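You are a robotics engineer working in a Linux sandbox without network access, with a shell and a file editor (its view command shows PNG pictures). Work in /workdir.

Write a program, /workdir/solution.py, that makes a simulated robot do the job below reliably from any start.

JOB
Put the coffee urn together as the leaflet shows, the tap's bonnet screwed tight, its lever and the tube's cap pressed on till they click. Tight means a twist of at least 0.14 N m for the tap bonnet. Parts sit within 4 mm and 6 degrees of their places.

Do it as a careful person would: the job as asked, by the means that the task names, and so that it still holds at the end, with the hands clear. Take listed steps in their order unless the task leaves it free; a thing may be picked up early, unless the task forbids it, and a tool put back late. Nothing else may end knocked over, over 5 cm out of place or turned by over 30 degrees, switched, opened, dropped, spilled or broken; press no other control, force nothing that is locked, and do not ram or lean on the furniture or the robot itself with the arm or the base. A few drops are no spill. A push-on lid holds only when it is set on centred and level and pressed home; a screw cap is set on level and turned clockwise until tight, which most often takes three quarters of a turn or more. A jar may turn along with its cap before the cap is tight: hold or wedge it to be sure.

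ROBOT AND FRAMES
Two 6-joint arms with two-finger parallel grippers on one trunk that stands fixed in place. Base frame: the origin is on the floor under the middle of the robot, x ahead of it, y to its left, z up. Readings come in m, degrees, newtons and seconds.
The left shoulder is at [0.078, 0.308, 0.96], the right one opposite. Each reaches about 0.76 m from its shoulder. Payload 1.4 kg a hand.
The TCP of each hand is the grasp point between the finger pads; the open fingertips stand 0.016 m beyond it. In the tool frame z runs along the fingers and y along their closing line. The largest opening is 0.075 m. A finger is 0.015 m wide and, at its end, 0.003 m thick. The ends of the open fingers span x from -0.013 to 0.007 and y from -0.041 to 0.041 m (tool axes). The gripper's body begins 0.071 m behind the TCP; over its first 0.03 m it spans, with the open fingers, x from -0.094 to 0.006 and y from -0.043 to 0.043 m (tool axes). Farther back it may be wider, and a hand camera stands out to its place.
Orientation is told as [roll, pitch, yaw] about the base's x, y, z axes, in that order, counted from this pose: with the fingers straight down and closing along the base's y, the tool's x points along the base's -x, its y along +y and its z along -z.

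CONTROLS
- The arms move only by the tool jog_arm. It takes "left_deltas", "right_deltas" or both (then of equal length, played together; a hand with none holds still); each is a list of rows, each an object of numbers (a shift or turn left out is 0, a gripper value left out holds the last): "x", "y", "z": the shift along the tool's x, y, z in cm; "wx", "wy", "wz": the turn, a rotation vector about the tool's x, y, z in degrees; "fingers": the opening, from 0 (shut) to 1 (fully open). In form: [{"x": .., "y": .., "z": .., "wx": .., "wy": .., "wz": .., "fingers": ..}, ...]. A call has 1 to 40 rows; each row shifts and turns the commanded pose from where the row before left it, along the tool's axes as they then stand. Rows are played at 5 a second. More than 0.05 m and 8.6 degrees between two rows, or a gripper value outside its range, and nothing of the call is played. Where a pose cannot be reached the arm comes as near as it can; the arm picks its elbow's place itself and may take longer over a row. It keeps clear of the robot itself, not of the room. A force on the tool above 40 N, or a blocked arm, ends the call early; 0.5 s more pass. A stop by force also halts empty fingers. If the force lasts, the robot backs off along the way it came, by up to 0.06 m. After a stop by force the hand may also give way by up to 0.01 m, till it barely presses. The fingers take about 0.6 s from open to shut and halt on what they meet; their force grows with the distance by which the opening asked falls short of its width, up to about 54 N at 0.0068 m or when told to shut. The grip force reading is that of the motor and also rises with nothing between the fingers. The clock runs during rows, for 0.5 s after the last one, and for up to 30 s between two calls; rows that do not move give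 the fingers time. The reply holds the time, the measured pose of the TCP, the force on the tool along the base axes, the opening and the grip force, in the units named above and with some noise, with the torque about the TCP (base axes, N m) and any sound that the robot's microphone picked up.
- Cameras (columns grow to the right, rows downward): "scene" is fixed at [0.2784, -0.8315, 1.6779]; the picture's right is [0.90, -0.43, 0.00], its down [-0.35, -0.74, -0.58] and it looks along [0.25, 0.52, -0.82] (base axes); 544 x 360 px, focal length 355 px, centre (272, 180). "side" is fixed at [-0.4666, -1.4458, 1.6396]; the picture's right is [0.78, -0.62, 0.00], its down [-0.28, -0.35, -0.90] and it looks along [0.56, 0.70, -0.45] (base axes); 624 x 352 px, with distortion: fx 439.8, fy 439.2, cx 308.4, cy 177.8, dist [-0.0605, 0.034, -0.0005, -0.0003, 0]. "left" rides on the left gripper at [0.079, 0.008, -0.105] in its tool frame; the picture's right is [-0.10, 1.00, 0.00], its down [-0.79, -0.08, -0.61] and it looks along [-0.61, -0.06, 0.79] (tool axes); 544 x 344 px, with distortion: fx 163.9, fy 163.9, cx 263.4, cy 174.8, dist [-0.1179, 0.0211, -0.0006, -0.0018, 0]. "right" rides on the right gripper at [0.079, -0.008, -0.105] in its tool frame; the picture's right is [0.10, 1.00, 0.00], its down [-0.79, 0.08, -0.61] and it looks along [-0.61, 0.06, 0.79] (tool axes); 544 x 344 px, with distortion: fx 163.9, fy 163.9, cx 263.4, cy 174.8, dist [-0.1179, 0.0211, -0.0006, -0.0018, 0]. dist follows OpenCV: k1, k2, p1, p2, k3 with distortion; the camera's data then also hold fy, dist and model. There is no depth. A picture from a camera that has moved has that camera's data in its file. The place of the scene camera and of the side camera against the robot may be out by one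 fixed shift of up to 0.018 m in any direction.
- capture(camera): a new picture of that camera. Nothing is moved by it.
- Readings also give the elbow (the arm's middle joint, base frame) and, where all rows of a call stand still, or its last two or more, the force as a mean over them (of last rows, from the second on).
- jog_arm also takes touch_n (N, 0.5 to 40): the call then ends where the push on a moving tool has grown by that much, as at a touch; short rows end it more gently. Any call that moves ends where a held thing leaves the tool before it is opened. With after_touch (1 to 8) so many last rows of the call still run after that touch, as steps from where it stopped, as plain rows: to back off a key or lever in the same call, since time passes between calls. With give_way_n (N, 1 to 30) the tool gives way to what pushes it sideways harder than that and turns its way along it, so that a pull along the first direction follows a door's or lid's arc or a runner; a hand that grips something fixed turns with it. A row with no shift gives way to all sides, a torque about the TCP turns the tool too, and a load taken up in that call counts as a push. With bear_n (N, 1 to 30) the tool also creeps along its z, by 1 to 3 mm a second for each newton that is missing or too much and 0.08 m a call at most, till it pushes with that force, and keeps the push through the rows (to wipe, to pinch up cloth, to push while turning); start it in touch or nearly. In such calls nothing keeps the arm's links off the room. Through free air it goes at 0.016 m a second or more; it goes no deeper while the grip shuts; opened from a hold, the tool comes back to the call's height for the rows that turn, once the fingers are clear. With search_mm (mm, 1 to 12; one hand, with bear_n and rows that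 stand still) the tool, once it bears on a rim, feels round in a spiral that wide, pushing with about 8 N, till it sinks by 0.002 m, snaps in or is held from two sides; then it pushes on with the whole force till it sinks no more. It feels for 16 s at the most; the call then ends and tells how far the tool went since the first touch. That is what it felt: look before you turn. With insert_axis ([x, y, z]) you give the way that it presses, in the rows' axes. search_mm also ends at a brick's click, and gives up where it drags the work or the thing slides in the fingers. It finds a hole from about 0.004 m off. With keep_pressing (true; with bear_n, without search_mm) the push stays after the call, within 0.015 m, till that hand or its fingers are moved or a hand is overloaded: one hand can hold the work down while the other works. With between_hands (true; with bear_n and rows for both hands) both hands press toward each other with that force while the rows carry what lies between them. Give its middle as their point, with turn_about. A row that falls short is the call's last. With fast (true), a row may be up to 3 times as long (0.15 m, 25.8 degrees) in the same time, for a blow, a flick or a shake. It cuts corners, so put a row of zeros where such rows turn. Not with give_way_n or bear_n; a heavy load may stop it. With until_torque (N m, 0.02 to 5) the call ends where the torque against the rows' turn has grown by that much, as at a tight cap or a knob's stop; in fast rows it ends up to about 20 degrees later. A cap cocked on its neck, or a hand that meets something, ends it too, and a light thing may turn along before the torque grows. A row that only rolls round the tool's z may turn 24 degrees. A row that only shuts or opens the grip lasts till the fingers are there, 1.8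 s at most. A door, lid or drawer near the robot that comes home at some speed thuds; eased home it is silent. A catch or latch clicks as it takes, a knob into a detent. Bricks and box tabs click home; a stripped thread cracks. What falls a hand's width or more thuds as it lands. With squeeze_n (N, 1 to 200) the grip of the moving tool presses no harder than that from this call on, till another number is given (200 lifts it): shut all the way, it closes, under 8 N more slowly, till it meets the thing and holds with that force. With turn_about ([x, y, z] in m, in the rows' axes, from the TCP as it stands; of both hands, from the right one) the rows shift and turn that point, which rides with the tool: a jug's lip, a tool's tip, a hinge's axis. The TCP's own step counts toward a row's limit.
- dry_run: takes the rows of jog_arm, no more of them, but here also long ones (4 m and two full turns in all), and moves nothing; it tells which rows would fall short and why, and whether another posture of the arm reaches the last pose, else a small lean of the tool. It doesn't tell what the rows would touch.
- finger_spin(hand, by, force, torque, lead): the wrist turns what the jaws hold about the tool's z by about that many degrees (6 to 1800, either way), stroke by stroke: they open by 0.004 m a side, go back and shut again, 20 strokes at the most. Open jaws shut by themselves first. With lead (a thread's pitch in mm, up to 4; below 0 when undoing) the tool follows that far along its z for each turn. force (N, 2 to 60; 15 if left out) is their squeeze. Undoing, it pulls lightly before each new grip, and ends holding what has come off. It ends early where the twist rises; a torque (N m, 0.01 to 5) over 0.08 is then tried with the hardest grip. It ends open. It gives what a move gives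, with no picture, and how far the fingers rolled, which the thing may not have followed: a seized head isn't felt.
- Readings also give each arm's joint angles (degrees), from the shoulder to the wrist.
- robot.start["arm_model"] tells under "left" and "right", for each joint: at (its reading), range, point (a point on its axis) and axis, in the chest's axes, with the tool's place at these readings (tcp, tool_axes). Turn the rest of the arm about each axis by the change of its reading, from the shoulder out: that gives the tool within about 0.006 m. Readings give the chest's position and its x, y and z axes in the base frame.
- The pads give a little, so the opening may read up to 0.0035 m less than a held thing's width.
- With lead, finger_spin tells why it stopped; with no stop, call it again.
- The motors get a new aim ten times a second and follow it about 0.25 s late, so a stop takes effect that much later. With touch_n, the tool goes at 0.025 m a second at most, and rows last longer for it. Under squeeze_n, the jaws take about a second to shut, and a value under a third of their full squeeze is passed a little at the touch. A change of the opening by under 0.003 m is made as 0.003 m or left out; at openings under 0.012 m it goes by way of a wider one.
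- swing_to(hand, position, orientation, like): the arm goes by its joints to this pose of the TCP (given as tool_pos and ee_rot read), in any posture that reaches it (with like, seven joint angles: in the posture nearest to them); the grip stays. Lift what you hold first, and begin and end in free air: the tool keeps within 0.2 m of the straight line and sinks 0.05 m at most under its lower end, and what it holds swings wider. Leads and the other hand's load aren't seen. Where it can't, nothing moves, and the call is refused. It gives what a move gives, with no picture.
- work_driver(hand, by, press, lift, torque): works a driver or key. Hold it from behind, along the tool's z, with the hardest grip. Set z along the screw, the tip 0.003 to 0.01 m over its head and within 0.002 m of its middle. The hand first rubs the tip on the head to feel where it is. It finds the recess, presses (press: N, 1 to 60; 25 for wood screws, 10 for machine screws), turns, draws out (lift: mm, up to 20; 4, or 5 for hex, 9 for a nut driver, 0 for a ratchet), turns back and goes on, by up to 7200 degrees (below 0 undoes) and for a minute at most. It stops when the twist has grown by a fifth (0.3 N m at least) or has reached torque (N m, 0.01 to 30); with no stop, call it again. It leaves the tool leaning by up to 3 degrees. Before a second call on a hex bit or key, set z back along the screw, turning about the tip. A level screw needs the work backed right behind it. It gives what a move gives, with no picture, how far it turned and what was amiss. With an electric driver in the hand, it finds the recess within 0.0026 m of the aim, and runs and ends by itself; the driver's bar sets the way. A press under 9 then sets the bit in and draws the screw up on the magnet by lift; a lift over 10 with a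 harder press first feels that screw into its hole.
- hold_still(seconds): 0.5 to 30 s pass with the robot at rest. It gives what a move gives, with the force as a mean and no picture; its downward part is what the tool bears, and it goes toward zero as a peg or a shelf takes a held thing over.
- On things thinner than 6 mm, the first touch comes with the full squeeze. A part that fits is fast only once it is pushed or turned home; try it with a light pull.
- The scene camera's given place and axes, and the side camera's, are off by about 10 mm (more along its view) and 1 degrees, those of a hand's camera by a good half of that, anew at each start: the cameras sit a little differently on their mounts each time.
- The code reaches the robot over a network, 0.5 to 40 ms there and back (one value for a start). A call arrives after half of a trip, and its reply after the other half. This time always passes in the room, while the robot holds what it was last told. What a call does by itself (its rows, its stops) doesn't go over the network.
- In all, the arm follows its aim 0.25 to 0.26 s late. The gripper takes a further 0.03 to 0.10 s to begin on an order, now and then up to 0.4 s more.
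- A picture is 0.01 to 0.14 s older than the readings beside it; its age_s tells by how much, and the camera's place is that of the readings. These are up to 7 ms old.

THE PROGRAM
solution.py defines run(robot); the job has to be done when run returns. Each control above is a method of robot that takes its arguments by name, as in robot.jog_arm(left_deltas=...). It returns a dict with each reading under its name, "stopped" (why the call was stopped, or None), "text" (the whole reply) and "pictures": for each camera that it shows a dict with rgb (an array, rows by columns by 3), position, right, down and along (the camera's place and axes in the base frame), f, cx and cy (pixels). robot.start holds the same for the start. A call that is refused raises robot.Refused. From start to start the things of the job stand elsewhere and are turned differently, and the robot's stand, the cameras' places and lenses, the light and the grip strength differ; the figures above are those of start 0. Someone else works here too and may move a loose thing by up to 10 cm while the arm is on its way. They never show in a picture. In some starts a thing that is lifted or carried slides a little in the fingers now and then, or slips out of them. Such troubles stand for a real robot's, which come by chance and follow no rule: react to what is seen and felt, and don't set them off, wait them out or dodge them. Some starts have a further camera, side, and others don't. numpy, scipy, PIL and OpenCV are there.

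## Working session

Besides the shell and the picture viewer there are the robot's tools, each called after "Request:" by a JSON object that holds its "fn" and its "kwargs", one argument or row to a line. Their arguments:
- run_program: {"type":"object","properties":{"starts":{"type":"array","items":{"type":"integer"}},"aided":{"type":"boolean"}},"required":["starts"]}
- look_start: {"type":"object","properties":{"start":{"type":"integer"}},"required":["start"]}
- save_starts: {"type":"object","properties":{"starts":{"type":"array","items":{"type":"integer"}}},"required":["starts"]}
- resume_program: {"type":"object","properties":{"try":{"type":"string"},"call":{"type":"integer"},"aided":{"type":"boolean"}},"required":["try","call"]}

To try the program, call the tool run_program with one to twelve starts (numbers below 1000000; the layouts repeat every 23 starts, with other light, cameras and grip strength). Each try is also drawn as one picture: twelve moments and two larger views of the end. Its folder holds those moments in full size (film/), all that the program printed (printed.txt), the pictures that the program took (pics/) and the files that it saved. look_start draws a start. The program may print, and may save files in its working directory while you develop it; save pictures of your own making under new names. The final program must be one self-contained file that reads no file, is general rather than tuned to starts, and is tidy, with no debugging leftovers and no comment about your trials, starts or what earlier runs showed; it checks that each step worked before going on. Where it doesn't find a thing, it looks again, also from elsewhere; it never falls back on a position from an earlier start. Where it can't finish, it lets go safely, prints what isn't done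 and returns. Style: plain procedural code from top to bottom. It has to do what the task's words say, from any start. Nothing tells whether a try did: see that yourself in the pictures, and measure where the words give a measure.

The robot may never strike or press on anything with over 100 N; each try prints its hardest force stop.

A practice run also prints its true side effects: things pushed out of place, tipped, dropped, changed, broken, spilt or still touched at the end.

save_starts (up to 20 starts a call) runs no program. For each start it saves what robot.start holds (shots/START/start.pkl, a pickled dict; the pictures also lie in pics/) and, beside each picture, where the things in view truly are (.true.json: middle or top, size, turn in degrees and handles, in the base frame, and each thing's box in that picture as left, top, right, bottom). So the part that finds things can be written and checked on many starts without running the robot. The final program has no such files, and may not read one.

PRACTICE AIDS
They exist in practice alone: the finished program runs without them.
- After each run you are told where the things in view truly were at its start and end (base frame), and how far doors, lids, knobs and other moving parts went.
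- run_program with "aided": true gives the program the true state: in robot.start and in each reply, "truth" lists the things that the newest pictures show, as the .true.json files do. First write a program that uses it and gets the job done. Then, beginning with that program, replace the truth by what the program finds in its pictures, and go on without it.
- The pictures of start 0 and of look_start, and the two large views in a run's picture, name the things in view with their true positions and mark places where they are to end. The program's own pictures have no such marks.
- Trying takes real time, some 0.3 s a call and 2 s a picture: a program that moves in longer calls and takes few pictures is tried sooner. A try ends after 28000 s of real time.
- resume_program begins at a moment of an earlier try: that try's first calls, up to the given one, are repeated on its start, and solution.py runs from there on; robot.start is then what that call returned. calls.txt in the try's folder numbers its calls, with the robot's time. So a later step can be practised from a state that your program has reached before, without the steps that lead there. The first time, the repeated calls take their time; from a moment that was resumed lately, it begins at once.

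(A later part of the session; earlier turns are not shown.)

```bash
cd /workdir && cat src/h_put.py src/j_main.py
```

```text
# ---------------------------------------------------------------- putting in

# Where a part ends, in the urn's axes; how far above that it meets its guide, and how far above it is let go or worked home (mm).
SEATS = {PLUNGER: (TAP @ shift(z=0.078), 36, 2), SPRING: (TAP @ shift(z=0.097), 35, 18), BONNET: (TAP @ shift(z=0.1025), 29.5, 5),
         LEVER: (TAP @ shift(z=0.1205), 11.5, 4), GLASS: (GAUGE @ shift(z=0.083), 164, 8), CAP: (GAUGE @ shift(z=0.238), 21, 7),
         STEM: (shift(z=0.05), 15, 2), BASKET: (shift(z=0.162), 80, 5), SPREADER: (shift(z=0.224), 16, 3), LID: (shift(z=0.251), 12, -1)}
ON_TAP = (PLUNGER, SPRING, BONNET, LEVER)
FASTENED = (BONNET, LEVER, CAP)
THREAD, TWIST = 0.002, 0.28   # the bonnet's pitch (m); twice the twist that it needs (N m), as the joints' friction blurs the reading
# Where a part is offered, try after try: ahead of the hand and to its left (mm). A part that bears on a rim creeps ahead.
OFFERS = np.array([(-0.5, 0), (-2, 0), (1, 0), (-0.5, 1.5), (-0.5, -1.5), (-3.5, 0)])


def ease_of_putting(hand, name, holds):
    """For holds given as the tool's pose in the axes of the seat."""
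    seat, mouth, free = SEATS[name]
    low, high = (pose_of(URN) @ seat @ shift(z=up / 1000) @ holds for up in (free, mouth + 20))
    return ease(hand, np.stack([low, high, backed(low, 0.045)], -3), room({name: None}), GRIPS[name][1] / 1000 + 0.012)


def ease_by_spin(hand):
    """For the part in the hand, turned on its seat by each of the HEADINGS."""
    name = HELD[hand]
    merit = ease_of_putting(hand, name, turn("z", HEADINGS) @ inverse(POSE[name]))
    return np.where((name != LEVER) | (HEADINGS % 180 == 0), merit, -1)


def best_hold(hand, name, spot=None):
    """The hold with which the hand best takes the part and, if it can, puts it in; how well it can do both, and each alone.
    With a spot, the part is thought to stand there, turned as suits best."""
    holds = all_holds(name)
    taking, putting = ease_of_taking(hand, name, pose_of(name) if spot is None else spot, holds), ease_of_putting(hand, name, holds)
    if name == BONNET:
        putting = np.minimum(putting, (putting > 1).sum(1, keepdims=True) / 8)
    putting = np.maximum(putting, np.roll(putting, len(HEADINGS) // 2, 1)) if name == LEVER and spot is None else putting.max(1, keepdims=True)
    merit = varied(np.minimum(taking, putting) + 0.1 * (taking + putting) - 0.005 * np.abs(np.degrees(np.arcsin(-holds[..., 2, 0])) - 30))
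    hold = holds.reshape(-1, 4, 4)[(merit if merit.max() > 0.3 else varied(taking)).argmax()]
    return dict(hold=hold, both=merit.max(), taking=taking.max(), putting=putting.max())


def over_seat(name, spin, up):
    """The tool's pose that holds the part so many mm over its seat."""
    return pose_of(URN) @ SEATS[name][0] @ turn("z", spin) @ shift(z=up / 1000) @ inverse(POSE[name])


def off_seat(name):
    """How far the part's axis passes beside the mouth of its guide, how far the part is above its seat (mm), and its tilt (degrees)."""
    seat, mouth, _ = SEATS[name]
    axis, foot = (inverse(seat) @ relative(URN, name)[0])[:3, 2:].T * [[1], [1000]]
    return length(foot[:2] + (mouth - foot[2]) * axis[:2]), foot[2], np.degrees(np.arccos(min(axis[2], 1)))


def seated(name):
    beside, above, tilt = off_seat(name)
    return beside < 4 and abs(above) < 3.5 and tilt < 2.5


def press_home(hand, clicks):
    """Press down harder and harder, taking out any push to the side, till there is one more click; then ease off."""
    start, ordered, idle, push = angles(hand), read_tool(hand), reading(hand, "ft_force"), -8 * UP
    for _ in range(9):
        target = pushing(hand, start, push)
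        stopped, ordered = jog(hand, rows_along([ordered, target]) + [{}] * 2)["stopped"], target
        felt = reading(hand, "ft_force") - idle
        if stopped or NOW["clicks"] > clicks or felt[2] > 28:
            break
        push = push + [0.7 * felt[0], 0.7 * felt[1], -5]
    if not stopped:
        jog(hand, rows_along([ordered, read_tool(hand)]) + [{}])
    return NOW["clicks"] > clicks


def orbit(hand, name, degrees, drop=0.0, **options):
    """Swing the hand round the thing's upright axis; gives the degrees that it went, and why it stopped."""
    start, count = tool_pose(hand), int(abs(degrees) / 8) + 1
    axis = shift(*pose_of(name)[:3, 3])
    poses = [as_read(hand, axis @ turn("z", degrees * k / count) @ shift(z=-drop * k / count) @ inverse(axis) @ start) for k in range(1, count + 1)]
    reply = jog(hand, rows_along([read_tool(hand)] + poses) + [{}], **options)
    return wrap(bearing((tool_pose(hand) @ inverse(start))[:, 0]) - degrees / 2) + degrees / 2, reply["stopped"]


def screw_tight(hand, spin):
    """Turn the bonnet clockwise, stroke by stroke, till the twist stops the hand twice running.
    If that comes too soon, the bonnet sits cocked and is turned off again."""
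    free = ease_by_spin(hand)
    free = np.roll(free, -int(spin / 10)) > 0.6 * free.max()
    first, last = 10 * (np.argmin(free[:10].tolist() + [False]) - 1), -10 * np.argmin(free[:-10:-1].tolist() + [False])
    at, total, stops, undoing = 0.0, 0.0, 0, False
    while first != last and -60 < total < 1800 and stops < 5:
        went, stopped = orbit(hand, BONNET, last - at, THREAD * (at - last) / 360, until_torque=2 * TWIST if undoing else TWIST)
        at, total = at + went, total - went
        stops = (stops + 1 if abs(went) < 30 else 1) if stopped else 0
        if stops == 2 and not undoing:
            if total > 800:
                return True
            first, last, undoing = last, first, True
        set_fingers(hand, gape(BONNET))
        at += orbit(hand, BONNET, first - at)[0]
        slide(hand, over_seat(BONNET, spin + at, max(0, 5.7 - 1000 * THREAD * total / 360)))
        set_fingers(hand, 0, squeeze_n=30)
    return False


def watch(hand):
    """Look at the part in the hand and at the urn. A wide part hides the urn from that hand, so the other one looks too."""
    name = HELD[hand]
    shares = look(hand, name, URN)
    if name in WIDE:
        shares[URN] = np.fmax(shares[URN], look(OTHER[hand], URN, name)[URN])
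    return shares


def offer(hand, spin, aside, level):
    """Line the part up, so many mm over its seat, and lower it. True if it has gone into its guide."""
    name, shares = HELD[hand], []
    free = SEATS[name][2]
    aside = shift(*carry(turn("z", bearing(tool_pose(hand)[:, 1]) - 90), np.r_[aside, 0][None] / 1000)[0])
    for up in (12, 7, 4):
        check_hold(hand)
        shares.append(watch(hand))
        if ease_by_spin(hand)[HEADINGS == spin] < 0:
            return False
        glide(hand, aside @ over_seat(name, spin, level + up))
    if all(share[URN] < ABSENT for share in shares):
        lose(URN)
    if shares[-1][name] < ABSENT:
        return False
    glide(hand, aside @ over_seat(name, spin, level + 2.5))
    glide(hand, aside @ over_seat(name, spin, max(free, level - 7)), 0.003)
    for up in [*np.arange(level - 45, free + 15, -45), free]:
        lower(hand, aside @ over_seat(name, spin, up))
        check_hold(hand)
        absent = watch(hand)[name] < ABSENT
        beside, above, tilt = off_seat(name)
        if absent or beside > 4 or tilt > 6 or above > up + 4:
            return False
    return True


def leave_on_seat(hand, spin):
    """Let go of the part. If it is loose and shows from outside, see that it stays."""
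    name = HELD[hand]
    let_go(hand, URN)
    believe(name, SEATS[name][0] @ turn("z", spin), doubt(2, 2, 2, 0) if name == LID else doubt(0.7, 0.7, 0.7, 2 * (name == LEVER)), URN)
    gone = look(hand, URN, name)[name] < ABSENT and name in (PLUNGER, GLASS, LID)
    gone = gone and not sight(hand, name, (pose_of(name) @ shift(z=GRIPS[name][0] / 1000))[:3, 3], angles(hand), ABSENT)
    if name == LID:
        look(OTHER[hand], URN, LID)
    if gone or name == LID and not seated(LID):
        hand_over(name, None)
        lose(name)


def put_in(hand):
    """Fit the part in the hand to the urn. False if it does not go in as it is held."""
    name, merit = HELD[hand], varied(ease_by_spin(hand))
    spin, (seat, mouth, _) = HEADINGS[merit.argmax()], SEATS[name]
    if merit.max() < 0:
        return False
    park(OTHER[hand], 45)
    point, level = np.r_[(pose_of(URN) @ seat)[:2, 3], TABLE + (0.14 if name in ON_TAP else 0.26)], mouth
    if name not in WIDE and not sight(hand, URN, point, aim(hand, over_seat(name, spin, level + 20)), SEEN):
        lose(URN)
    travel(hand, aim(hand, over_seat(name, spin, level + 20)))
    if name in WIDE and not sight(OTHER[hand], URN, point, angles(OTHER[hand]), SEEN):
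        lose(URN)
    for aside in OFFERS * (2 if name == LID else 1):
        clicks = NOW["clicks"]
        done = offer(hand, spin, aside, level) or name in (LEVER, CAP) and NOW["clicks"] > clicks
        if done and name in FASTENED:
            done = screw_tight(hand, spin) if name == BONNET else press_home(hand, clicks)
            add_doubt(URN, doubt(2, 0, 0, 2))
        if done:
            leave_on_seat(hand, spin)
            return True
        add_doubt(URN, doubt(1, 0, 0, 1))
        beside, above, _ = off_seat(name)
        level = mouth - 30 if above < mouth - 40 and beside < 6 else mouth
        glide(hand, shift(z=(level + 20 - above) / 1000) @ tool_pose(hand), 0.006)
    glide(hand, shift(z=(mouth - level) / 1000) @ tool_pose(hand), 0.006)
    return False


# ---------------------------------------------------------------- the job

def parts_left():
    return [name for name in SEATS if ON.get(name) != URN]


def swap_ends(name):
    """Take the part's other end for its top."""
    swap, change = shift(z=HEIGHT[name]) @ turn("x", 180), np.eye(6 * len(SLOTS))
    change[SLOT[name], SLOT[name]] = adjoint(inverse(swap))
    POSE[name], NOW["doubt"] = POSE[name] @ swap, change @ NOW["doubt"] @ change.T


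def fetch(name):
    """Take a part so that it can be put in. If no hand can do both, first move the part or the urn."""
    fussy = 0
    for tries in range(9):
        if not sure(name):
            raise Trouble(f"the {name} is not found")
        pose = pose_of(name)
        if name in (SPRING, GLASS) and lies(pose) and (tries or pose[:3, 2] @ (pose[:3, 3] - shoulder(nearer_hand(name))) > 0):
            swap_ends(name)
        options = {hand: best_hold(hand, name) for hand in SIDE}
        both, taker, putter = (max(SIDE, key=lambda hand: options[hand][key]) for key in ("both", "taking", "putting"))
        if options[both]["both"] > 0.3:
            return take(both, name, options[both]["hold"])
        if name == LID and options[taker]["taking"] < 0.5 and stroke_lid_near():
            continue
        if lies(pose) and options[putter]["putting"] > 0.5:
            if options[taker]["taking"] > 0:
                take(taker, name, options[taker]["hold"])
                set_down(taker, free_spots(name, {taker, putter}))
        elif options[putter]["putting"] < 0.5 or not set_aside(name, [putter], suits=lambda spot: best_hold(putter, name, spot)["both"] > 0.6):
            fussy = min(fussy + 1, 3)
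            bring_urn_near(parts_left(), fussy)
    raise Trouble(f"the {name} cannot be taken so that it goes in")


def put_away(hand):
    set_down(hand, free_spots(HELD[hand], [hand]))


def next_step():
    """Go on from whatever state the work is in, till the next part is in."""
    name = parts_left()[0]
    for hand in list(HELD):
        check_hold(hand)
    take_stock()
    if name not in FASTENED and sure(name) and ON[name] is None and seated(name):
        return hand_over(name, URN)
    for hand in list(HELD):
        if HELD[hand] != name or not NOW["urn is near"]:
            put_away(hand)
    if not NOW["urn is near"]:
        bring_urn_near(parts_left())
        NOW["urn is near"] = True
    if not HELD:
        fetch(name)
    if not put_in(ON[name]):
        if name in (BONNET, CAP) and name in DROPPED:
            swap_ends(name)
        if name != GLASS:
            put_away(ON[name])
        raise Trouble(f"the {name} did not go in")


def attempt(step, *arguments):
    """False if the step ends in trouble."""
    try:
        step(*arguments)
    except (Trouble, ValueError) as trouble:
        print("Setback:", trouble)
        return False
    return True


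def run(robot):
    begin(robot)
    NOW.update({"urn is near": False, "setbacks": 0})
    attempt(survey)
    while parts_left() and NOW["setbacks"] < 8:
        NOW["setbacks"] = 0 if attempt(next_step) else NOW["setbacks"] + 1
    for hand in list(HELD):
        attempt(put_away, hand)
    for hand in SIDE:
        attempt(park, hand, 45)
    print(f"Not done: the urn still lacks the {', '.join(parts_left())}." if parts_left() else "The urn is put together.")
```

```bash
cd /workdir && cat src/a_geometry.py src/b_shapes.py src/c_state.py
```

```text
"""Put the coffee urn together as the leaflet shows.

Poses are 4 x 4 matrices in the base frame (m), angles are in degrees, and the shapes of the things are given in mm.
"""
import cv2
import numpy as np
from scipy.ndimage import maximum_filter
from scipy.spatial import ConvexHull
from scipy.spatial.transform import Rotation

TABLE = 0.74
SIDE = {"left": 1, "right": -1}
OTHER = {"left": "right", "right": "left"}
UP = np.array([0.0, 0.0, 1.0])
OPEN = 0.075
RANDOM = np.random.default_rng(1)


# ---------------------------------------------------------------- poses

def shift(x=0.0, y=0.0, z=0.0):
    x, y, z = np.broadcast_arrays(x, y, z)
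    pose = np.tile(np.eye(4), x.shape + (1, 1))
    pose[..., 0, 3], pose[..., 1, 3], pose[..., 2, 3] = x, y, z
    return pose


def turn(axis, degrees):
    angle = np.radians(degrees)
    i, j = {"x": (1, 2), "y": (2, 0), "z": (0, 1)}[axis]
    pose = np.tile(np.eye(4), np.shape(angle) + (1, 1))
    pose[..., i, i] = pose[..., j, j] = np.cos(angle)
    pose[..., j, i], pose[..., i, j] = np.sin(angle), -np.sin(angle)
    return pose


def nudge(six):
    """The pose made of a shift (m) and a rotation vector (radians)."""
    pose = shift(six[..., 0], six[..., 1], six[..., 2])
    pose[..., :3, :3] = Rotation.from_rotvec(six[..., 3:]).as_matrix()
    return pose


def apart(a, b):
    """The shift and the rotation vector, in the axes of a, that lead from a to b."""
    step = inverse(a) @ b
    return np.concatenate([step[..., :3, 3], Rotation.from_matrix(step[..., :3, :3]).as_rotvec()], -1)


def inverse(pose):
    back = np.tile(np.eye(4), pose.shape[:-2] + (1, 1))
    back[..., :3, :3] = np.swapaxes(pose[..., :3, :3], -1, -2)
    back[..., :3, 3:] = -back[..., :3, :3] @ pose[..., :3, 3:]
    return back


def carry(pose, points):
    return points @ np.swapaxes(pose[..., :3, :3], -1, -2) + pose[..., None, :3, 3]


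def length(v):
    return np.linalg.norm(v, axis=-1)


def unit(v):
    return v / (length(v)[..., None] + 1e-12)


def bearing(v):
    return np.degrees(np.arctan2(v[..., 1], v[..., 0]))


def wrap(degrees):
    return (degrees + 180) % 360 - 180


def standing(x, y, yaw=0.0, z=TABLE):
    return shift(x, y, z) @ turn("z", yaw)


def lies(pose):
    return pose[2, 2] < 0.5


def pointing(heading, pitch=0.0, roll=0.0):
    """Tool axes: the camera looks toward the heading, and the fingers lean that way from straight down by the pitch."""
    return turn("z", heading) @ turn("y", 180 - np.asarray(pitch)) @ turn("z", roll)


# ---------------------------------------------------------------- arms

LOW = np.array([-148.0, -88.0, 22.0, -88.0, 2.0, -118.0])
HIGH = np.array([173.0, 118.0, 175.0, 88.0, 178.0, 118.0])
STIFFNESS = np.array([400.0, 400.0, 400.0, 15.0, 15.0, 15.0])
UPPER_ARM, FOREARM, WRIST = 0.264, (0.245, 0.06), 0.074
WRIST_TO_TOOL = turn("y", 180) @ shift(0.044, 0, 0.1663)


def shoulder(hand):
    return np.array([0.06, 0.3 * SIDE[hand], 0.96])


def links(hand, q):
    """The poses of upper arm, forearm, wrist and tool for joint angles q (one set or many)."""
    s, q = SIDE[hand], np.moveaxis(np.asarray(q, float), -1, 0)
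    upper = shift(*shoulder(hand)) @ turn("z", -s * q[0]) @ shift(0.02) @ turn("y", q[1])
    fore = upper @ shift(z=UPPER_ARM) @ turn("y", q[2] - 90)
    wrist = fore @ shift(FOREARM[0], 0, FOREARM[1]) @ turn("y", q[3] - 90) @ shift(z=-WRIST)
    return upper, fore, wrist, wrist @ turn("x", s * (q[4] - 90)) @ turn("z", s * q[5]) @ WRIST_TO_TOOL


def joints_for(hand, tool):
    """The joint angles at which the tool reads this pose (one or many); nan where it is too far."""
    s, flange = SIDE[hand], tool @ inverse(WRIST_TO_TOOL)
    centre = flange[..., :3, 3] - shoulder(hand)
    m = turn("z", -bearing(centre)) @ flange
    pitch = np.arctan2(m[..., 0, 2], m[..., 2, 2])
    out, up = length(centre[..., :2]) - 0.02 + WRIST * np.sin(pitch), centre[..., 2] + WRIST * np.cos(pitch)
    fore = np.hypot(*FOREARM)
    cosine = (out ** 2 + up ** 2 - UPPER_ARM ** 2 - fore ** 2) / (2 * UPPER_ARM * fore)
    bend = np.arccos(np.where(np.abs(cosine) <= 1, cosine, np.nan))
    lift = np.arctan2(out, up) - np.arctan2(fore * np.sin(bend), UPPER_ARM + fore * np.cos(bend))
    elbow = bend + np.arctan2(FOREARM[1], FOREARM[0])
    return np.degrees(np.stack([-s * np.radians(bearing(centre)), lift, elbow, pitch + np.pi - lift - elbow,
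                                np.pi / 2 - s * np.arcsin(np.clip(m[..., 1, 2], -1, 1)),
                                s * np.arctan2(m[..., 1, 0], m[..., 1, 1])], -1))


def slack(q):
    """Degrees left to the nearest joint limit."""
    return np.nan_to_num(np.minimum(q - LOW, HIGH - q).min(-1), nan=-99.0)


def hand_balls(width):
    """Balls (x, y, z, radius in the tool's axes) that make up the fingers, the gripper and the camera."""
    balls = [(72, 0, -112, 25), (80, 0, -120, 20), (45, 0, -124, 11), (20, 0, -124, 11), (-44, 0, -118, 32), (-44, 0, -148, 32)]
    balls += [(-76, 0, -104, 13)] + [(-89, s * (500 * width + y), -62, 7) for y in (5, 18) for s in (-1, 1)]
    balls += [(x, y, -84, 17) for x in (-78, -55, -32, -10) for y in (-28, 0, 28)] + [(-4, y, -68, 10) for y in (-36, -18, 0, 18, 36)]
    for z in (14.5, 8, 1, -7, -17, -29, -42, -55):
        half = 1.5 + 0.15 * (14.5 - z)
        back, front = np.interp(z, [-60, -42, -4, 16], [-88, -56, -13, -5]), np.interp(z, [-4, 16], [7, 4])
        balls += [(x, s * (500 * width + half), z, half) for x in np.linspace(back + half, front - half, 3) for s in (-1, 1)]
    return np.array(balls) / 1000


ARM_BALLS = [np.array(b) / 1000 for b in (
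    [(0, 0, z, 48) for z in (0, 66, 132, 198, 264)],
    [(x, 0, 60, 40) for x in (45, 95, 145, 195, 245)],
    [(0, 0, 0, 36), (30, 0, 0, 36), (62, 0, 0, 35), (45, 0, 45, 35)])]


# ---------------------------------------------------------------- the things

# How the inside of an edge looks against its outside: weights on the step in red, green and blue going outward.
# Steel mirrors what is round it, so any other step counts for it too.
DARK, PALE, GREY, GREEN, RED, DEEP_RED, BLUE, STEEL = range(8)
CUES = np.float32([[1 / 3] * 3, [-0.7, 0, 0], [-0.8, 1.3, -0.5], [0.8, -1.3, 0.5], [-0.8, 0.8, 0], [-0.4, 1, 0],
                   [0, 1.5, -1.5], [-0.64, 1.04, -0.4]])


def tube(radius, z0, z1, bore=0.0, at=np.eye(4), **edges):
    """A round solid. Its edges that show: sides, top and bottom (against the background), lip (all the top),
    collar (the near half of the top), hole, bead (a rolled rim), band (a painted ring)."""
    return dict(at=at @ shift(z=(z0 + z1) / 2000), size=np.array([radius, radius, (z1 - z0) / 2, radius, bore or -999]) / 1000, edges=edges)


def block(half_x, half_y, z0, z1, at=np.eye(4), **edges):
    """A square solid. Its edges that show: sides and top (against the background), lip (all the top)."""
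    return dict(at=at @ shift(z=(z0 + z1) / 2000), size=np.array([half_x, half_y, (z1 - z0) / 2, 9999, -999]) / 1000, edges=edges)


def placed(solids, pose):
    return [dict(solid, at=pose @ solid["at"]) for solid in solids]


def all_round(cue):
    return dict(sides=cue, top=cue, bottom=cue)


URN, BOARD, PLUNGER, SPRING, BONNET, LEVER = "coffee urn", "tap parts board", "tap plunger", "tap spring", "tap bonnet", "tap lever"
GLASS, CAP, STEM, BASKET, SPREADER, LID = "sight tube", "tube cap", "pump stem", "coffee basket", "spreader plate", "urn lid"
LEAFLET = "leaflet"
WIDE, INNER = (BASKET, SPREADER, LID), (STEM, BASKET, SPREADER, LID)
TAP, GAUGE = shift(0.165), shift(0.0705, 0.1)
ALONG_X, ALONG_Y = turn("y", 90), turn("x", -90)
URN_BASE = [tube(93.2, 0, 54, sides=DARK, bottom=DARK, collar=DARK)]
URN_BODY = [tube(91.8, 257.5, 260.3, 86, bead=STEEL), tube(88, 54, 257.5, 86)] + URN_BASE
SHAPES = {
    URN: URN_BODY + [tube(15, 73, 114.6, 11, at=TAP, sides=DARK, top=DARK), tube(6.6, 47.1, 66, at=TAP, sides=DARK, bottom=DARK),
                     tube(11, 66, 76, at=TAP), tube(8, 86, 152, at=shift(z=0.085) @ ALONG_X),
                     tube(11.7, 221, 246, 7, at=GAUGE), tube(11.7, 70, 97, 7, at=GAUGE)]
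    + [block(12, 4, z, z + 9, at=turn("z", bearing(GAUGE[:2, 3])) @ shift(0.099)) for z in (76, 226)]
    + [tube(6.1, -25, 25, at=shift(0, s * 0.122, 0.2158) @ ALONG_X, sides=DARK) for s in (-1, 1)]
    + [tube(6.1, -14, 14, at=shift(x, s * 0.103, 0.2158) @ ALONG_Y, sides=DARK) for s in (-1, 1) for x in (-0.031, 0.031)],
    BOARD: [block(110, 25, 0, 22.2, lip=PALE)],
    PLUNGER: [tube(10, 5, 18.7, sides=RED, top=RED), tube(8, 0, 5, bottom=RED), tube(4.6, 18.7, 53.5, sides=STEEL, top=STEEL)],
    SPRING: [tube(7.8, 0, 16, 5.5, **all_round(DARK))],
    LEVER: [tube(9.7, 0, 15.4, sides=RED, bottom=RED), block(4.3, 7.9, 15.4, 28, sides=RED), block(4.3, 9.1, 28, 40, sides=RED),
            block(4.3, 10.4, 40, 52, sides=RED, top=RED)],
    GLASS: [tube(6, 0, 175, sides=BLUE, top=BLUE)],
    BONNET: [tube(20.9, 0, 17.8, **all_round(DARK))],
    CAP: [tube(14.6, 0, 24, **all_round(DARK))],
    STEM: [tube(27.4, 0, 10.2, lip=PALE), tube(4.9, 10.2, 190, sides=STEEL, top=STEEL), tube(13, 110, 112.6, lip=STEEL)],
    BASKET: [tube(70.6, 60, 62.7, 66, collar=GREEN, top=STEEL), tube(69.3, 2, 60, 66), tube(66, 0, 3), tube(9, 3, 70.5, 5.2, hole=DARK)],
    SPREADER: [tube(71.6, 0, 3.8, lip=PALE), tube(15.2, 3.8, 16, 9.2, hole=DARK)],
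    LID: [tube(94.3, 0, 11.6, lip=GREY), tube(60, 11.6, 20), tube(30, 20, 25), tube(9, 25, 33.4), tube(16.9, 33.4, 48, **all_round(DARK))],
    LEAFLET: [block(210, 149, -3, 0, at=shift(z=0.002) @ turn("x", 62) @ shift(0, 0.149), lip=PALE), block(210, 25, 0, 250, at=shift(0, 0.17))],
}
UP_CLOSE = {GLASS: [tube(6, 0, 175, **all_round(BLUE))] + [tube(6, z - 1, z + 1, band=RED) for z in np.linspace(44, 131.8, 5)],
            BASKET: [tube(70.3, 59.8, 62.3, 67.1, lip=STEEL, hole=DARK), tube(9, 3, 70.4, 4.7, hole=DARK)],
            LID: [tube(94.4, 0, 12, lip=STEEL), tube(17, 33.5, 47.5, **all_round(DARK))]}
IN_HAND = {**UP_CLOSE, LEVER: [tube(9.7, 0, 15.4, bottom=DEEP_RED)], BASKET: [tube(69.6, 1.7, 60, sides=STEEL, bottom=STEEL)]}
ON_BOARD = {PLUNGER: shift(-0.085, 0, 0.022), SPRING: shift(-0.03, 0, 0.022), LEVER: standing(0.028, 0, 90, 0.022), GLASS: shift(0.085, 0, 0.004)}
SURROUNDINGS = [block(3000, 3000, -500, 0, at=shift(z=TABLE)), block(170, 400, -500, 0, at=shift(0, 0, 0.91))]


# ---------------------------------------------------------------- what the program knows
#
# One Kalman filter holds the poses of the things together with the errors of the arms and the cameras. Every
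# picture corrects both, so the arms grow more exact as they work.

NOW = {}      # the robot, its newest readings and joint angles, the filter's covariance
POSE = {}     # name -> pose in the axes of what carries it
ON = {}       # name -> the thing or hand that carries it; None for the room
BENT = {}     # "<hand> joints", "<hand> sag" -> six joint errors in degrees
HELD = {}     # hand -> thing
ASTRAY = set()  # the things that are not where POSE has them
DROPPED = set()  # the things that have slipped out of a hand, and may have turned over
SLOTS = list(SHAPES) + ["scene camera"] + [f"{hand} {part}" for hand in SIDE for part in ("base", "joints", "sag", "drift", "camera")]
SLOT = {name: slice(6 * k, 6 * k + 6) for k, name in enumerate(SLOTS)}


class Trouble(Exception):
    """A step did not work."""


def doubt(across, up, tilt, spin, pose=np.eye(4)):
    """The covariance of a pose from its standard deviations in mm and degrees."""
    axes = np.kron(np.eye(2), pose[:3, :3])
    return axes.T @ np.diag(np.r_[np.array([across, across, up]) / 1000, np.radians([tilt, tilt, spin])] ** 2) @ axes


DRIFT = doubt(0.8, 0.8, 0.15, 0.15)


def set_doubt(name, covariance):
    NOW["doubt"][SLOT[name], :] = NOW["doubt"][:, SLOT[name]] = 0
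    NOW["doubt"][SLOT[name], SLOT[name]] = covariance


def add_doubt(name, covariance):
    NOW["doubt"][SLOT[name], SLOT[name]] += covariance


def believe(name, pose, covariance, on=None):
    POSE[name], ON[name] = pose, on
    set_doubt(name, covariance)


def keep_beliefs():
    return dict(POSE), dict(ON), dict(BENT), dict(NOW, doubt=NOW["doubt"].copy())


def restore_beliefs(kept):
    for store, content in zip((POSE, ON, BENT, NOW), kept):
        store.clear()
        store.update(content)


def doubt_the_arm(hand):
    """Know nothing of this arm's errors."""
    POSE[f"{hand} base"], POSE[f"{hand} drift"] = shift(*shoulder(hand)), np.eye(4)
    BENT[f"{hand} joints"], BENT[f"{hand} sag"] = np.zeros(6), np.zeros(6)
    set_doubt(f"{hand} base", doubt(7, 4, 0.8, 0.3))
    set_doubt(f"{hand} joints", np.diag(np.square([0.7, 0.8, 0.8, 2.5, 2.5, 3.5])))
    set_doubt(f"{hand} sag", np.eye(6) * 0.5 ** 2)
    set_doubt(f"{hand} drift", DRIFT)


def call(control, **arguments):
    try:
        reply = getattr(NOW["robot"], control)(**arguments)
    except NOW["robot"].Refused as refusal:
        raise Trouble(f"{control} was refused: {refusal}")
    if "left_tool_pos" in reply:
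        take_readings(reply)
    NOW["clicks"] += any(line.startswith("heard") and ("snap" in line or "click" in line) for line in reply["text"].splitlines())
    return reply


def take_readings(reply):
    NOW["reading"] = reply
    for hand in SIDE:
        q = joints_for(hand, read_tool(hand))
        set_angles(hand, q if q[2] > 30 else np.delete(reading(hand, "joint angles"), 2))


def set_angles(hand, q):
    """The arm stands at q now. What was learnt of its local error fades with the way it has come."""
    keep, slot = np.exp(-length(q - NOW.get(hand, q)) / 40), SLOT[f"{hand} drift"]
    POSE[f"{hand} drift"] = nudge(keep * apart(np.eye(4), POSE[f"{hand} drift"]))
    NOW["doubt"][slot, :] *= keep
    NOW["doubt"][:, slot] *= keep
    add_doubt(f"{hand} drift", (1 - keep ** 2) * DRIFT)
    NOW[hand] = q


def reading(hand, name):
    return np.array(NOW["reading"][f"{hand}_{name}"], float)


def read_tool(hand):
    roll, pitch, yaw = reading(hand, "ee_rot")
    return shift(*reading(hand, "tool_pos")) @ turn("z", yaw) @ turn("y", pitch) @ turn("x", roll) @ turn("y", 180)


def angles(hand):
    return NOW[hand]


def opening(hand):
    return float(reading(hand, "gripper_width"))


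def levers(q):
    """How the six sag figures bend the six joints at angles q."""
    a = np.radians(q)
    upper, fore, wrist = np.sin(a[..., 1]), np.sin(a[..., 1] + a[..., 2]), np.sin(a[..., 1] + a[..., 2] + a[..., 3])
    matrix = np.zeros(a.shape + (6,))
    for k, (joint, lever) in enumerate([(1, upper), (1, fore), (2, fore), (2, wrist), (3, wrist), (4, np.cos(a[..., 4]))]):
        matrix[..., joint, k] = lever
    return matrix


def true_tool(hand, q):
    """Where the tool truly is when the joints read q."""
    bent = q + BENT[f"{hand} joints"] + levers(q) @ BENT[f"{hand} sag"]
    return POSE[f"{hand} base"] @ shift(*-shoulder(hand)) @ links(hand, bent)[3] @ POSE[f"{hand} drift"]


def tool_pose(hand):
    return true_tool(hand, angles(hand))


def aim(hand, tool):
    """The joint readings at which the tool truly has this pose (one or many); nan where it is too far."""
    q = joints_for(hand, shift(*shoulder(hand)) @ inverse(POSE[f"{hand} base"]) @ tool @ inverse(POSE[f"{hand} drift"])) - BENT[f"{hand} joints"]
    return q - levers(q) @ BENT[f"{hand} sag"]


def as_read(hand, tool):
    """The pose to command so that the tool truly gets this one."""
    q = aim(hand, tool)
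    return links(hand, q)[3] if np.isfinite(q).all() else tool @ inverse(tool_pose(hand)) @ read_tool(hand)


def pose_of(name):
    if name is None:
        return np.eye(4)
    return tool_pose(name) if name in SIDE else pose_of(ON[name]) @ POSE[name]


def sure(name):
    return name is None or name in SIDE or name in POSE and name not in ASTRAY and sure(ON[name])


def adjoint(pose):
    matrix = np.kron(np.eye(2), pose[:3, :3])
    matrix[:3, 3:] = np.cross(pose[:3, 3], pose[:3, :3].T).T
    return matrix


def influence(name):
    """How the errors in the filter move this thing, camera or tool, in its own axes."""
    matrix = np.zeros((6, 6 * len(SLOTS)))
    if name in SIDE:
        q, tool = angles(name), tool_pose(name)
        by_joint = apart(tool, true_tool(name, q + 0.01 * np.eye(6))).T / 0.01
        matrix[:, SLOT[f"{name} base"]] = adjoint(inverse(tool) @ POSE[f"{name} base"])
        matrix[:, SLOT[f"{name} joints"]], matrix[:, SLOT[f"{name} sag"]] = by_joint, by_joint @ levers(q)
        matrix[:, SLOT[f"{name} drift"]] = np.eye(6)
    elif name is not None:
        matrix = adjoint(inverse(POSE[name])) @ influence(ON[name])
        matrix[:, SLOT[name]] += np.eye(6)
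    return matrix


def relative(origin, name):
    """The pose of one against the other, and how the errors in the filter move it."""
    pose = inverse(pose_of(origin)) @ pose_of(name)
    return pose, influence(name) - adjoint(inverse(pose)) @ influence(origin)


def hand_over(name, carrier):
    """From now on the thing moves with this hand or thing."""
    change = np.eye(6 * len(SLOTS))
    POSE[name], change[SLOT[name]] = relative(carrier, name)
    ON[name], NOW["doubt"] = carrier, change @ NOW["doubt"] @ change.T


def correct(origin, name, measured, weight, ahead=0.0):
    """Take in a measurement of one against the other, given as a pose and a small step ahead of it.
    The weight is the inverse of its covariance and may be singular."""
    done = np.zeros(6 * len(SLOTS))
    for _ in range(3):
        pose, matrix = relative(origin, name)
        gain = NOW["doubt"] @ matrix.T @ np.linalg.solve(weight @ matrix @ NOW["doubt"] @ matrix.T + np.eye(6), weight)
        step = gain @ (matrix @ done - apart(measured, pose) + ahead) - done
        done += step
        for key in POSE:
            POSE[key] = POSE[key] @ nudge(step[SLOT[key]])
        for key in BENT:
            BENT[key] = BENT[key] + step[SLOT[key]]
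    NOW["doubt"] -= gain @ matrix @ NOW["doubt"]
    NOW["doubt"] = (NOW["doubt"] + NOW["doubt"].T) / 2


def camera_place(picture):
    pose = shift(*picture["position"])
    pose[:3, :3] = Rotation.from_matrix(np.c_[picture["right"], picture["down"], picture["along"]]).as_matrix()
    return pose


def begin(robot):
    for store in (NOW, POSE, ON, BENT, HELD, ASTRAY, DROPPED):
        store.clear()
    NOW.update(robot=robot, clicks=0, doubt=np.zeros((6 * len(SLOTS),) * 2))
    for hand in SIDE:
        doubt_the_arm(hand)
    take_readings(robot.start)
    pictures = robot.start["pictures"]
    for hand in SIDE:
        believe(f"{hand} camera", inverse(read_tool(hand)) @ camera_place(pictures[hand]), doubt(4, 5, 0.6, 0.6), hand)
    believe("scene camera", camera_place(pictures["scene"]), doubt(13, 18, 1, 1))
```

```bash
cd /workdir && cat src/e_motion.py
```

```text
# ---------------------------------------------------------------- keeping clear

def solids_of(poses, more=()):
    """The solids of these things, as the inverses of their poses and their sizes."""
    solids = [(pose @ s["at"], s["size"]) for name, pose in poses.items() for s in SHAPES[name]]
    solids += [(s["at"], s["size"]) for s in more]
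    return inverse(np.array([s[0] for s in solids])), np.array([s[1] for s in solids])


def distances(solids, points, most=0.1):
    """From each point to the nearest solid; negative inside."""
    back, size = solids
    flat = points.reshape(-1, 3)
    low, high = flat.min(0), flat.max(0)
    centres = -np.einsum("sji,sj->si", back[:, :3, :3], back[:, :3, 3])
    near = length(centres - np.clip(centres, low, high)) < length(size[:, :3]) + most
    back, size = back[near].astype(np.float32), size[near].astype(np.float32)[..., None]
    x, y, z = (np.abs(back[:, k, :3] @ flat.T.astype(np.float32) + back[:, k, 3:]) for k in range(3))
    r = np.sqrt(x * x + y * y)
    side = np.maximum(np.maximum(x - size[:, 0], y - size[:, 1]), np.maximum(r - size[:, 3], size[:, 4] - r))
    z -= size[:, 2]
    gap = np.sqrt(np.maximum(side, 0) ** 2 + np.maximum(z, 0) ** 2) + np.minimum(np.maximum(side, z), 0)
    return gap.min(0, initial=most).reshape(points.shape[:-1])


def skin(solid):
    """Points all over a solid."""
    hx, hy, hz, radius, _ = solid["size"]
    around = np.linspace(0, 2 * np.pi, max(6, int(min(radius, 0.1) * 360)), endpoint=False)
    ring = [(radius * np.cos(a), radius * np.sin(a)) for a in around] if radius < 1 else [(i * hx, j * hy) for i in (-1, 1) for j in (-1, 1)]
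    levels = np.linspace(-hz, hz, int(hz / 0.012) + 2) if hz > 0.003 else [-hz]
    return carry(solid["at"], np.array([(x, y, z) for x, y in ring for z in levels]))


SKINS = {name: np.concatenate([skin(solid) for solid in SHAPES[name]]) for name in SHAPES}
HEIGHT = {name: SKINS[name][:, 2].max() for name in SHAPES}


def placed_things():
    return {name: pose_of(name) for name in SHAPES if name in POSE and name not in HELD.values()}


def arm_balls(hand, q, tool_balls):
    """Centres and radii of the balls of an arm, from the forearm on, at joint angles q."""
    frames = links(hand, q)[1:3] + (true_tool(hand, q),)
    groups = ARM_BALLS[1:] + [tool_balls]
    return np.concatenate([carry(f, g[:, :3]) for f, g in zip(frames, groups)], -2), np.concatenate([g[:, 3] for g in groups])


def tool_balls(hand, width=None, load=True):
    balls = hand_balls(opening(hand) if width is None else width)
    if load and hand in HELD:
        balls = np.r_[balls, np.pad(carry(POSE[HELD[hand]], SKINS[HELD[hand]]), ((0, 0), (0, 1)))]
    return balls


def arm_solids(hand, q):
    """An arm as a few solids, for the other arm to keep clear of."""
    upper, fore, wrist, tool = links(hand, q)
    return [tube(50, -50, 310, at=upper), tube(45, 0, 285, at=fore @ shift(z=0.06) @ turn("y", 90)), block(65, 38, -38, 80, at=wrist @ shift(0.03)),
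            block(52, 60, -170, -45, at=tool @ shift(-0.044)), block(20, 50, -45, 16, at=tool @ shift(-0.012)), block(50, 25, -135, -85, at=tool @ shift(0.055))]


def room(changes=(), arm=None):
    """All that has to be kept clear of: the things (some perhaps elsewhere, or None for away), the table, the trunk and an arm."""
    poses = {name: pose for name, pose in dict(placed_things(), **dict(changes)).items() if pose is not None}
    return solids_of(poses, SURROUNDINGS + (arm_solids(arm, angles(arm)) if arm else []))


def clearance(hand, q, solids, balls):
    """How far the arm stays from the solids and from its own upper arm, for each set of joint angles."""
    q = np.atleast_2d(q)
    result = np.full(len(q), -1.0)
    ahead = (turn("z", SIDE[hand] * q[:, 0]) @ shift(*-shoulder(hand)) @ links(hand, q)[2])[:, 0, 3]
    usable = np.flatnonzero((slack(q) > 0) & (ahead > 0.08))
    for part in np.array_split(usable, len(usable) // 40 + 1) if len(usable) else ():
        centres, radii = arm_balls(hand, q[part], balls)
        result[part] = (distances(solids, centres) - radii).min(1)
        own = carry(inverse(links(hand, q[part])[0]), centres[:, 9:])
        own[..., 2] -= np.clip(own[..., 2], -0.05, UPPER_ARM)
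        result[part] = np.minimum(result[part], (length(own) - radii[9:]).min(1) - 0.06)
    return result


def between(a, b, step=1.5):
    return np.linspace(a, b, int(np.abs(b - a).max() / step) + 2)


def route(hand, start, goal, solids, balls, margin):
    """Waypoints in joint space from start to goal that keep the margin, or None (two trees grown toward each other)."""
    at_ends = clearance(hand, np.array([start, goal]), solids, balls)

    def free_share(a, b):
        line = between(a, b)
        need = np.minimum(margin, np.min([gap - 0.002 + 0.0006 * np.abs(line - end).max(1) for gap, end in zip(at_ends, (start, goal))], 0))
        for k in range(0, len(line), 20):
            bad = np.flatnonzero(clearance(hand, line[k:k + 20], solids, balls) < need[k:k + 20])
            if len(bad):
                return max(0, k + bad[0] - 2) / (len(line) - 1)
        return 1.0

    def grow(tree, toward):
        nearest = int(np.argmin([length(node - toward) for node, _ in tree]))
        share = free_share(tree[nearest][0], toward)
        if share > 0:
            tree.append((tree[nearest][0] + share * (toward - tree[nearest][0]), nearest))
        return share

    def branch(tree):
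        nodes, k = [], len(tree) - 1
        while k is not None:
            nodes.append(tree[k][0])
            k = tree[k][1]
        return nodes

    trees = [[(start, None)], [(goal, None)]]
    if grow(trees[0], goal) == 1:
        return [goal]
    for attempt in range(600):
        mine, theirs = trees[attempt % 2], trees[1 - attempt % 2]
        near = start + RANDOM.uniform() * (goal - start) if attempt % 4 < 2 else mine[RANDOM.integers(len(mine))][0]
        sample = np.clip(near + RANDOM.normal([0, -8, -4, 0, 0, 0], [12, 16, 16, 16, 10, 14]) * (1 + attempt / 200), LOW + 3, HIGH - 3)
        if grow(mine, sample) > 0 and grow(theirs, mine[-1][0]) == 1:
            break
    else:
        return None
    path = branch(trees[0])[::-1] + branch(trees[1])[1:]
    for _ in range(25):
        i, j = np.sort(RANDOM.uniform(0, len(path) - 1, 2))
        a, b = (path[int(k)] + k % 1 * (path[int(k) + 1] - path[int(k)]) for k in (i, j))
        if int(i) < int(j) and free_share(a, b) == 1:
            path = path[:int(i) + 1] + [a, b] + path[int(j) + 1:]
    kept = [start]
    for node, after in zip(path[1:], path[2:]):
        if free_share(kept[-1], after) < 1:
            kept.append(node)
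    return kept[1:] + [goal]


# ---------------------------------------------------------------- moving

def rows_along(poses):
    steps = []
    for a, b in zip(poses, poses[1:]):
        way = apart(a, b)
        count = int(max(length(way[:3]) / 0.048, np.degrees(length(way[3:])) / 8.4)) + 1
        steps += [apart(a @ nudge(way * k / count), a @ nudge(way * (k + 1) / count)) for k in range(count)]
    return [dict(zip(("x", "y", "z", "wx", "wy", "wz"), map(float, np.r_[100 * s[:3], np.degrees(s[3:])]))) for s in steps]


def jog(hand, rows, **options):
    """Play the rows; the reply of the last call."""
    for k in range(0, len(rows), 40):
        reply = call("jog_arm", **{f"{hand}_deltas": rows[k:k + 40]}, **options)
        if reply["stopped"]:
            break
    return reply


def follow(hand, waypoints, pace=1.0):
    """Go through waypoints in joint space, starting and ending gently."""
    q = np.concatenate([between(a, b, 0.25) for a, b in zip([angles(hand)] + waypoints, waypoints)])
    tools = links(hand, q)[3]
    moved = np.diff(tools, axis=0)
    cost = np.maximum(length(moved[:, :3, 3]) / 0.04, np.linalg.norm(moved[:, :3, :3], axis=(1, 2)) / 0.185) / pace
    cost = np.r_[0, np.cumsum(cost)]
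    marks = np.r_[0, np.linspace(0.4, cost[-1] - 0.4, int(cost[-1]) + 2), cost[-1]] if cost[-1] > 1 else np.array([0, 0.5, 1]) * cost[-1]
    q = np.stack([np.interp(marks, cost, column) for column in q.T], 1)
    return jog(hand, rows_along(links(hand, q)[3]) + [{}])


def travel(hand, goal, margin=0.02):
    """Take the arm round everything to these joint angles."""
    solids, balls = room(arm=OTHER[hand]), tool_balls(hand)
    if clearance(hand, goal, solids, balls)[0] < 0:
        raise Trouble(f"the {hand} arm has no room where it is to go")
    for _ in range(3):
        if np.abs(angles(hand) - goal).max() < 1.5:
            return
        path = route(hand, angles(hand), goal, solids, balls, margin) or route(hand, angles(hand), goal, solids, balls, margin / 2)
        if path is None:
            raise Trouble(f"the {hand} arm finds no free way")
        reply = follow(hand, path, 0.7 if hand in HELD else 1.0)
        if reply["stopped"]:
            raise Trouble(f"the {hand} arm was stopped: {reply['stopped']}")


def slide(hand, goal, step=0.02, degrees=5, rest=1, **options):
    """Take the true tool straight to a pose."""
    start, way = tool_pose(hand), apart(tool_pose(hand), goal)
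    count = int(max(length(way[:3]) / step, np.degrees(length(way[3:])) / degrees)) + 1
    poses = [as_read(hand, start @ nudge(way * k / count)) for k in range(1, count + 1)]
    return jog(hand, rows_along([read_tool(hand)] + poses) + [{}] * rest, **options)


def glide(hand, goal, step=0.02):
    """Slide through what should be free air."""
    reply = slide(hand, goal, step)
    if reply["stopped"]:
        raise Trouble(f"the {hand} hand was stopped: {reply['stopped']}")


def lower(hand, goal):
    """Take the tool gently down to a pose, or as far as it goes."""
    left = np.inf
    for _ in range(4):
        slide(hand, goal, 0.004, touch_n=6)
        before, left = left, (tool_pose(hand) - goal)[2, 3]
        if left < 0.0015 or before - left < 0.001:
            break


def pushing(hand, q, force):
    """The pose to order so that the soft arm, standing at q, pushes with this force (base axes)."""
    tips = links(hand, q + 0.01 * np.eye(7, 6))[3][:, :3] @ [0, 0, 0.01, 1]
    torques = (tips[:6] - tips[6]) @ force / np.radians(0.01)
    return links(hand, np.clip(q + np.degrees(torques / STIFFNESS), LOW, HIGH))[3]


def tow(hand, tools, lift):
    """Take the tool through these poses against a steady load, lifting with this force. Make up for how far it trails,
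    and ease off at the end."""
    ordered = pushing(hand, angles(hand), lift * UP)
    if jog(hand, rows_along([read_tool(hand), ordered]) + [{}])["stopped"]:
        return
    for part in np.array_split(tools, 3) + [tools[-1:]]:
        poses = [read_tool(hand)] + [as_read(hand, tool) for tool in part]
        ordered = ordered @ inverse(poses[0]) @ poses[-1]
        if jog(hand, rows_along(poses) + [{}])["stopped"]:
            return
    jog(hand, rows_along([ordered, read_tool(hand)]) + [{}])


def set_fingers(hand, width, **options):
    return jog(hand, [{"fingers": float(np.clip(width / OPEN, 0, 1))}], **options)
```

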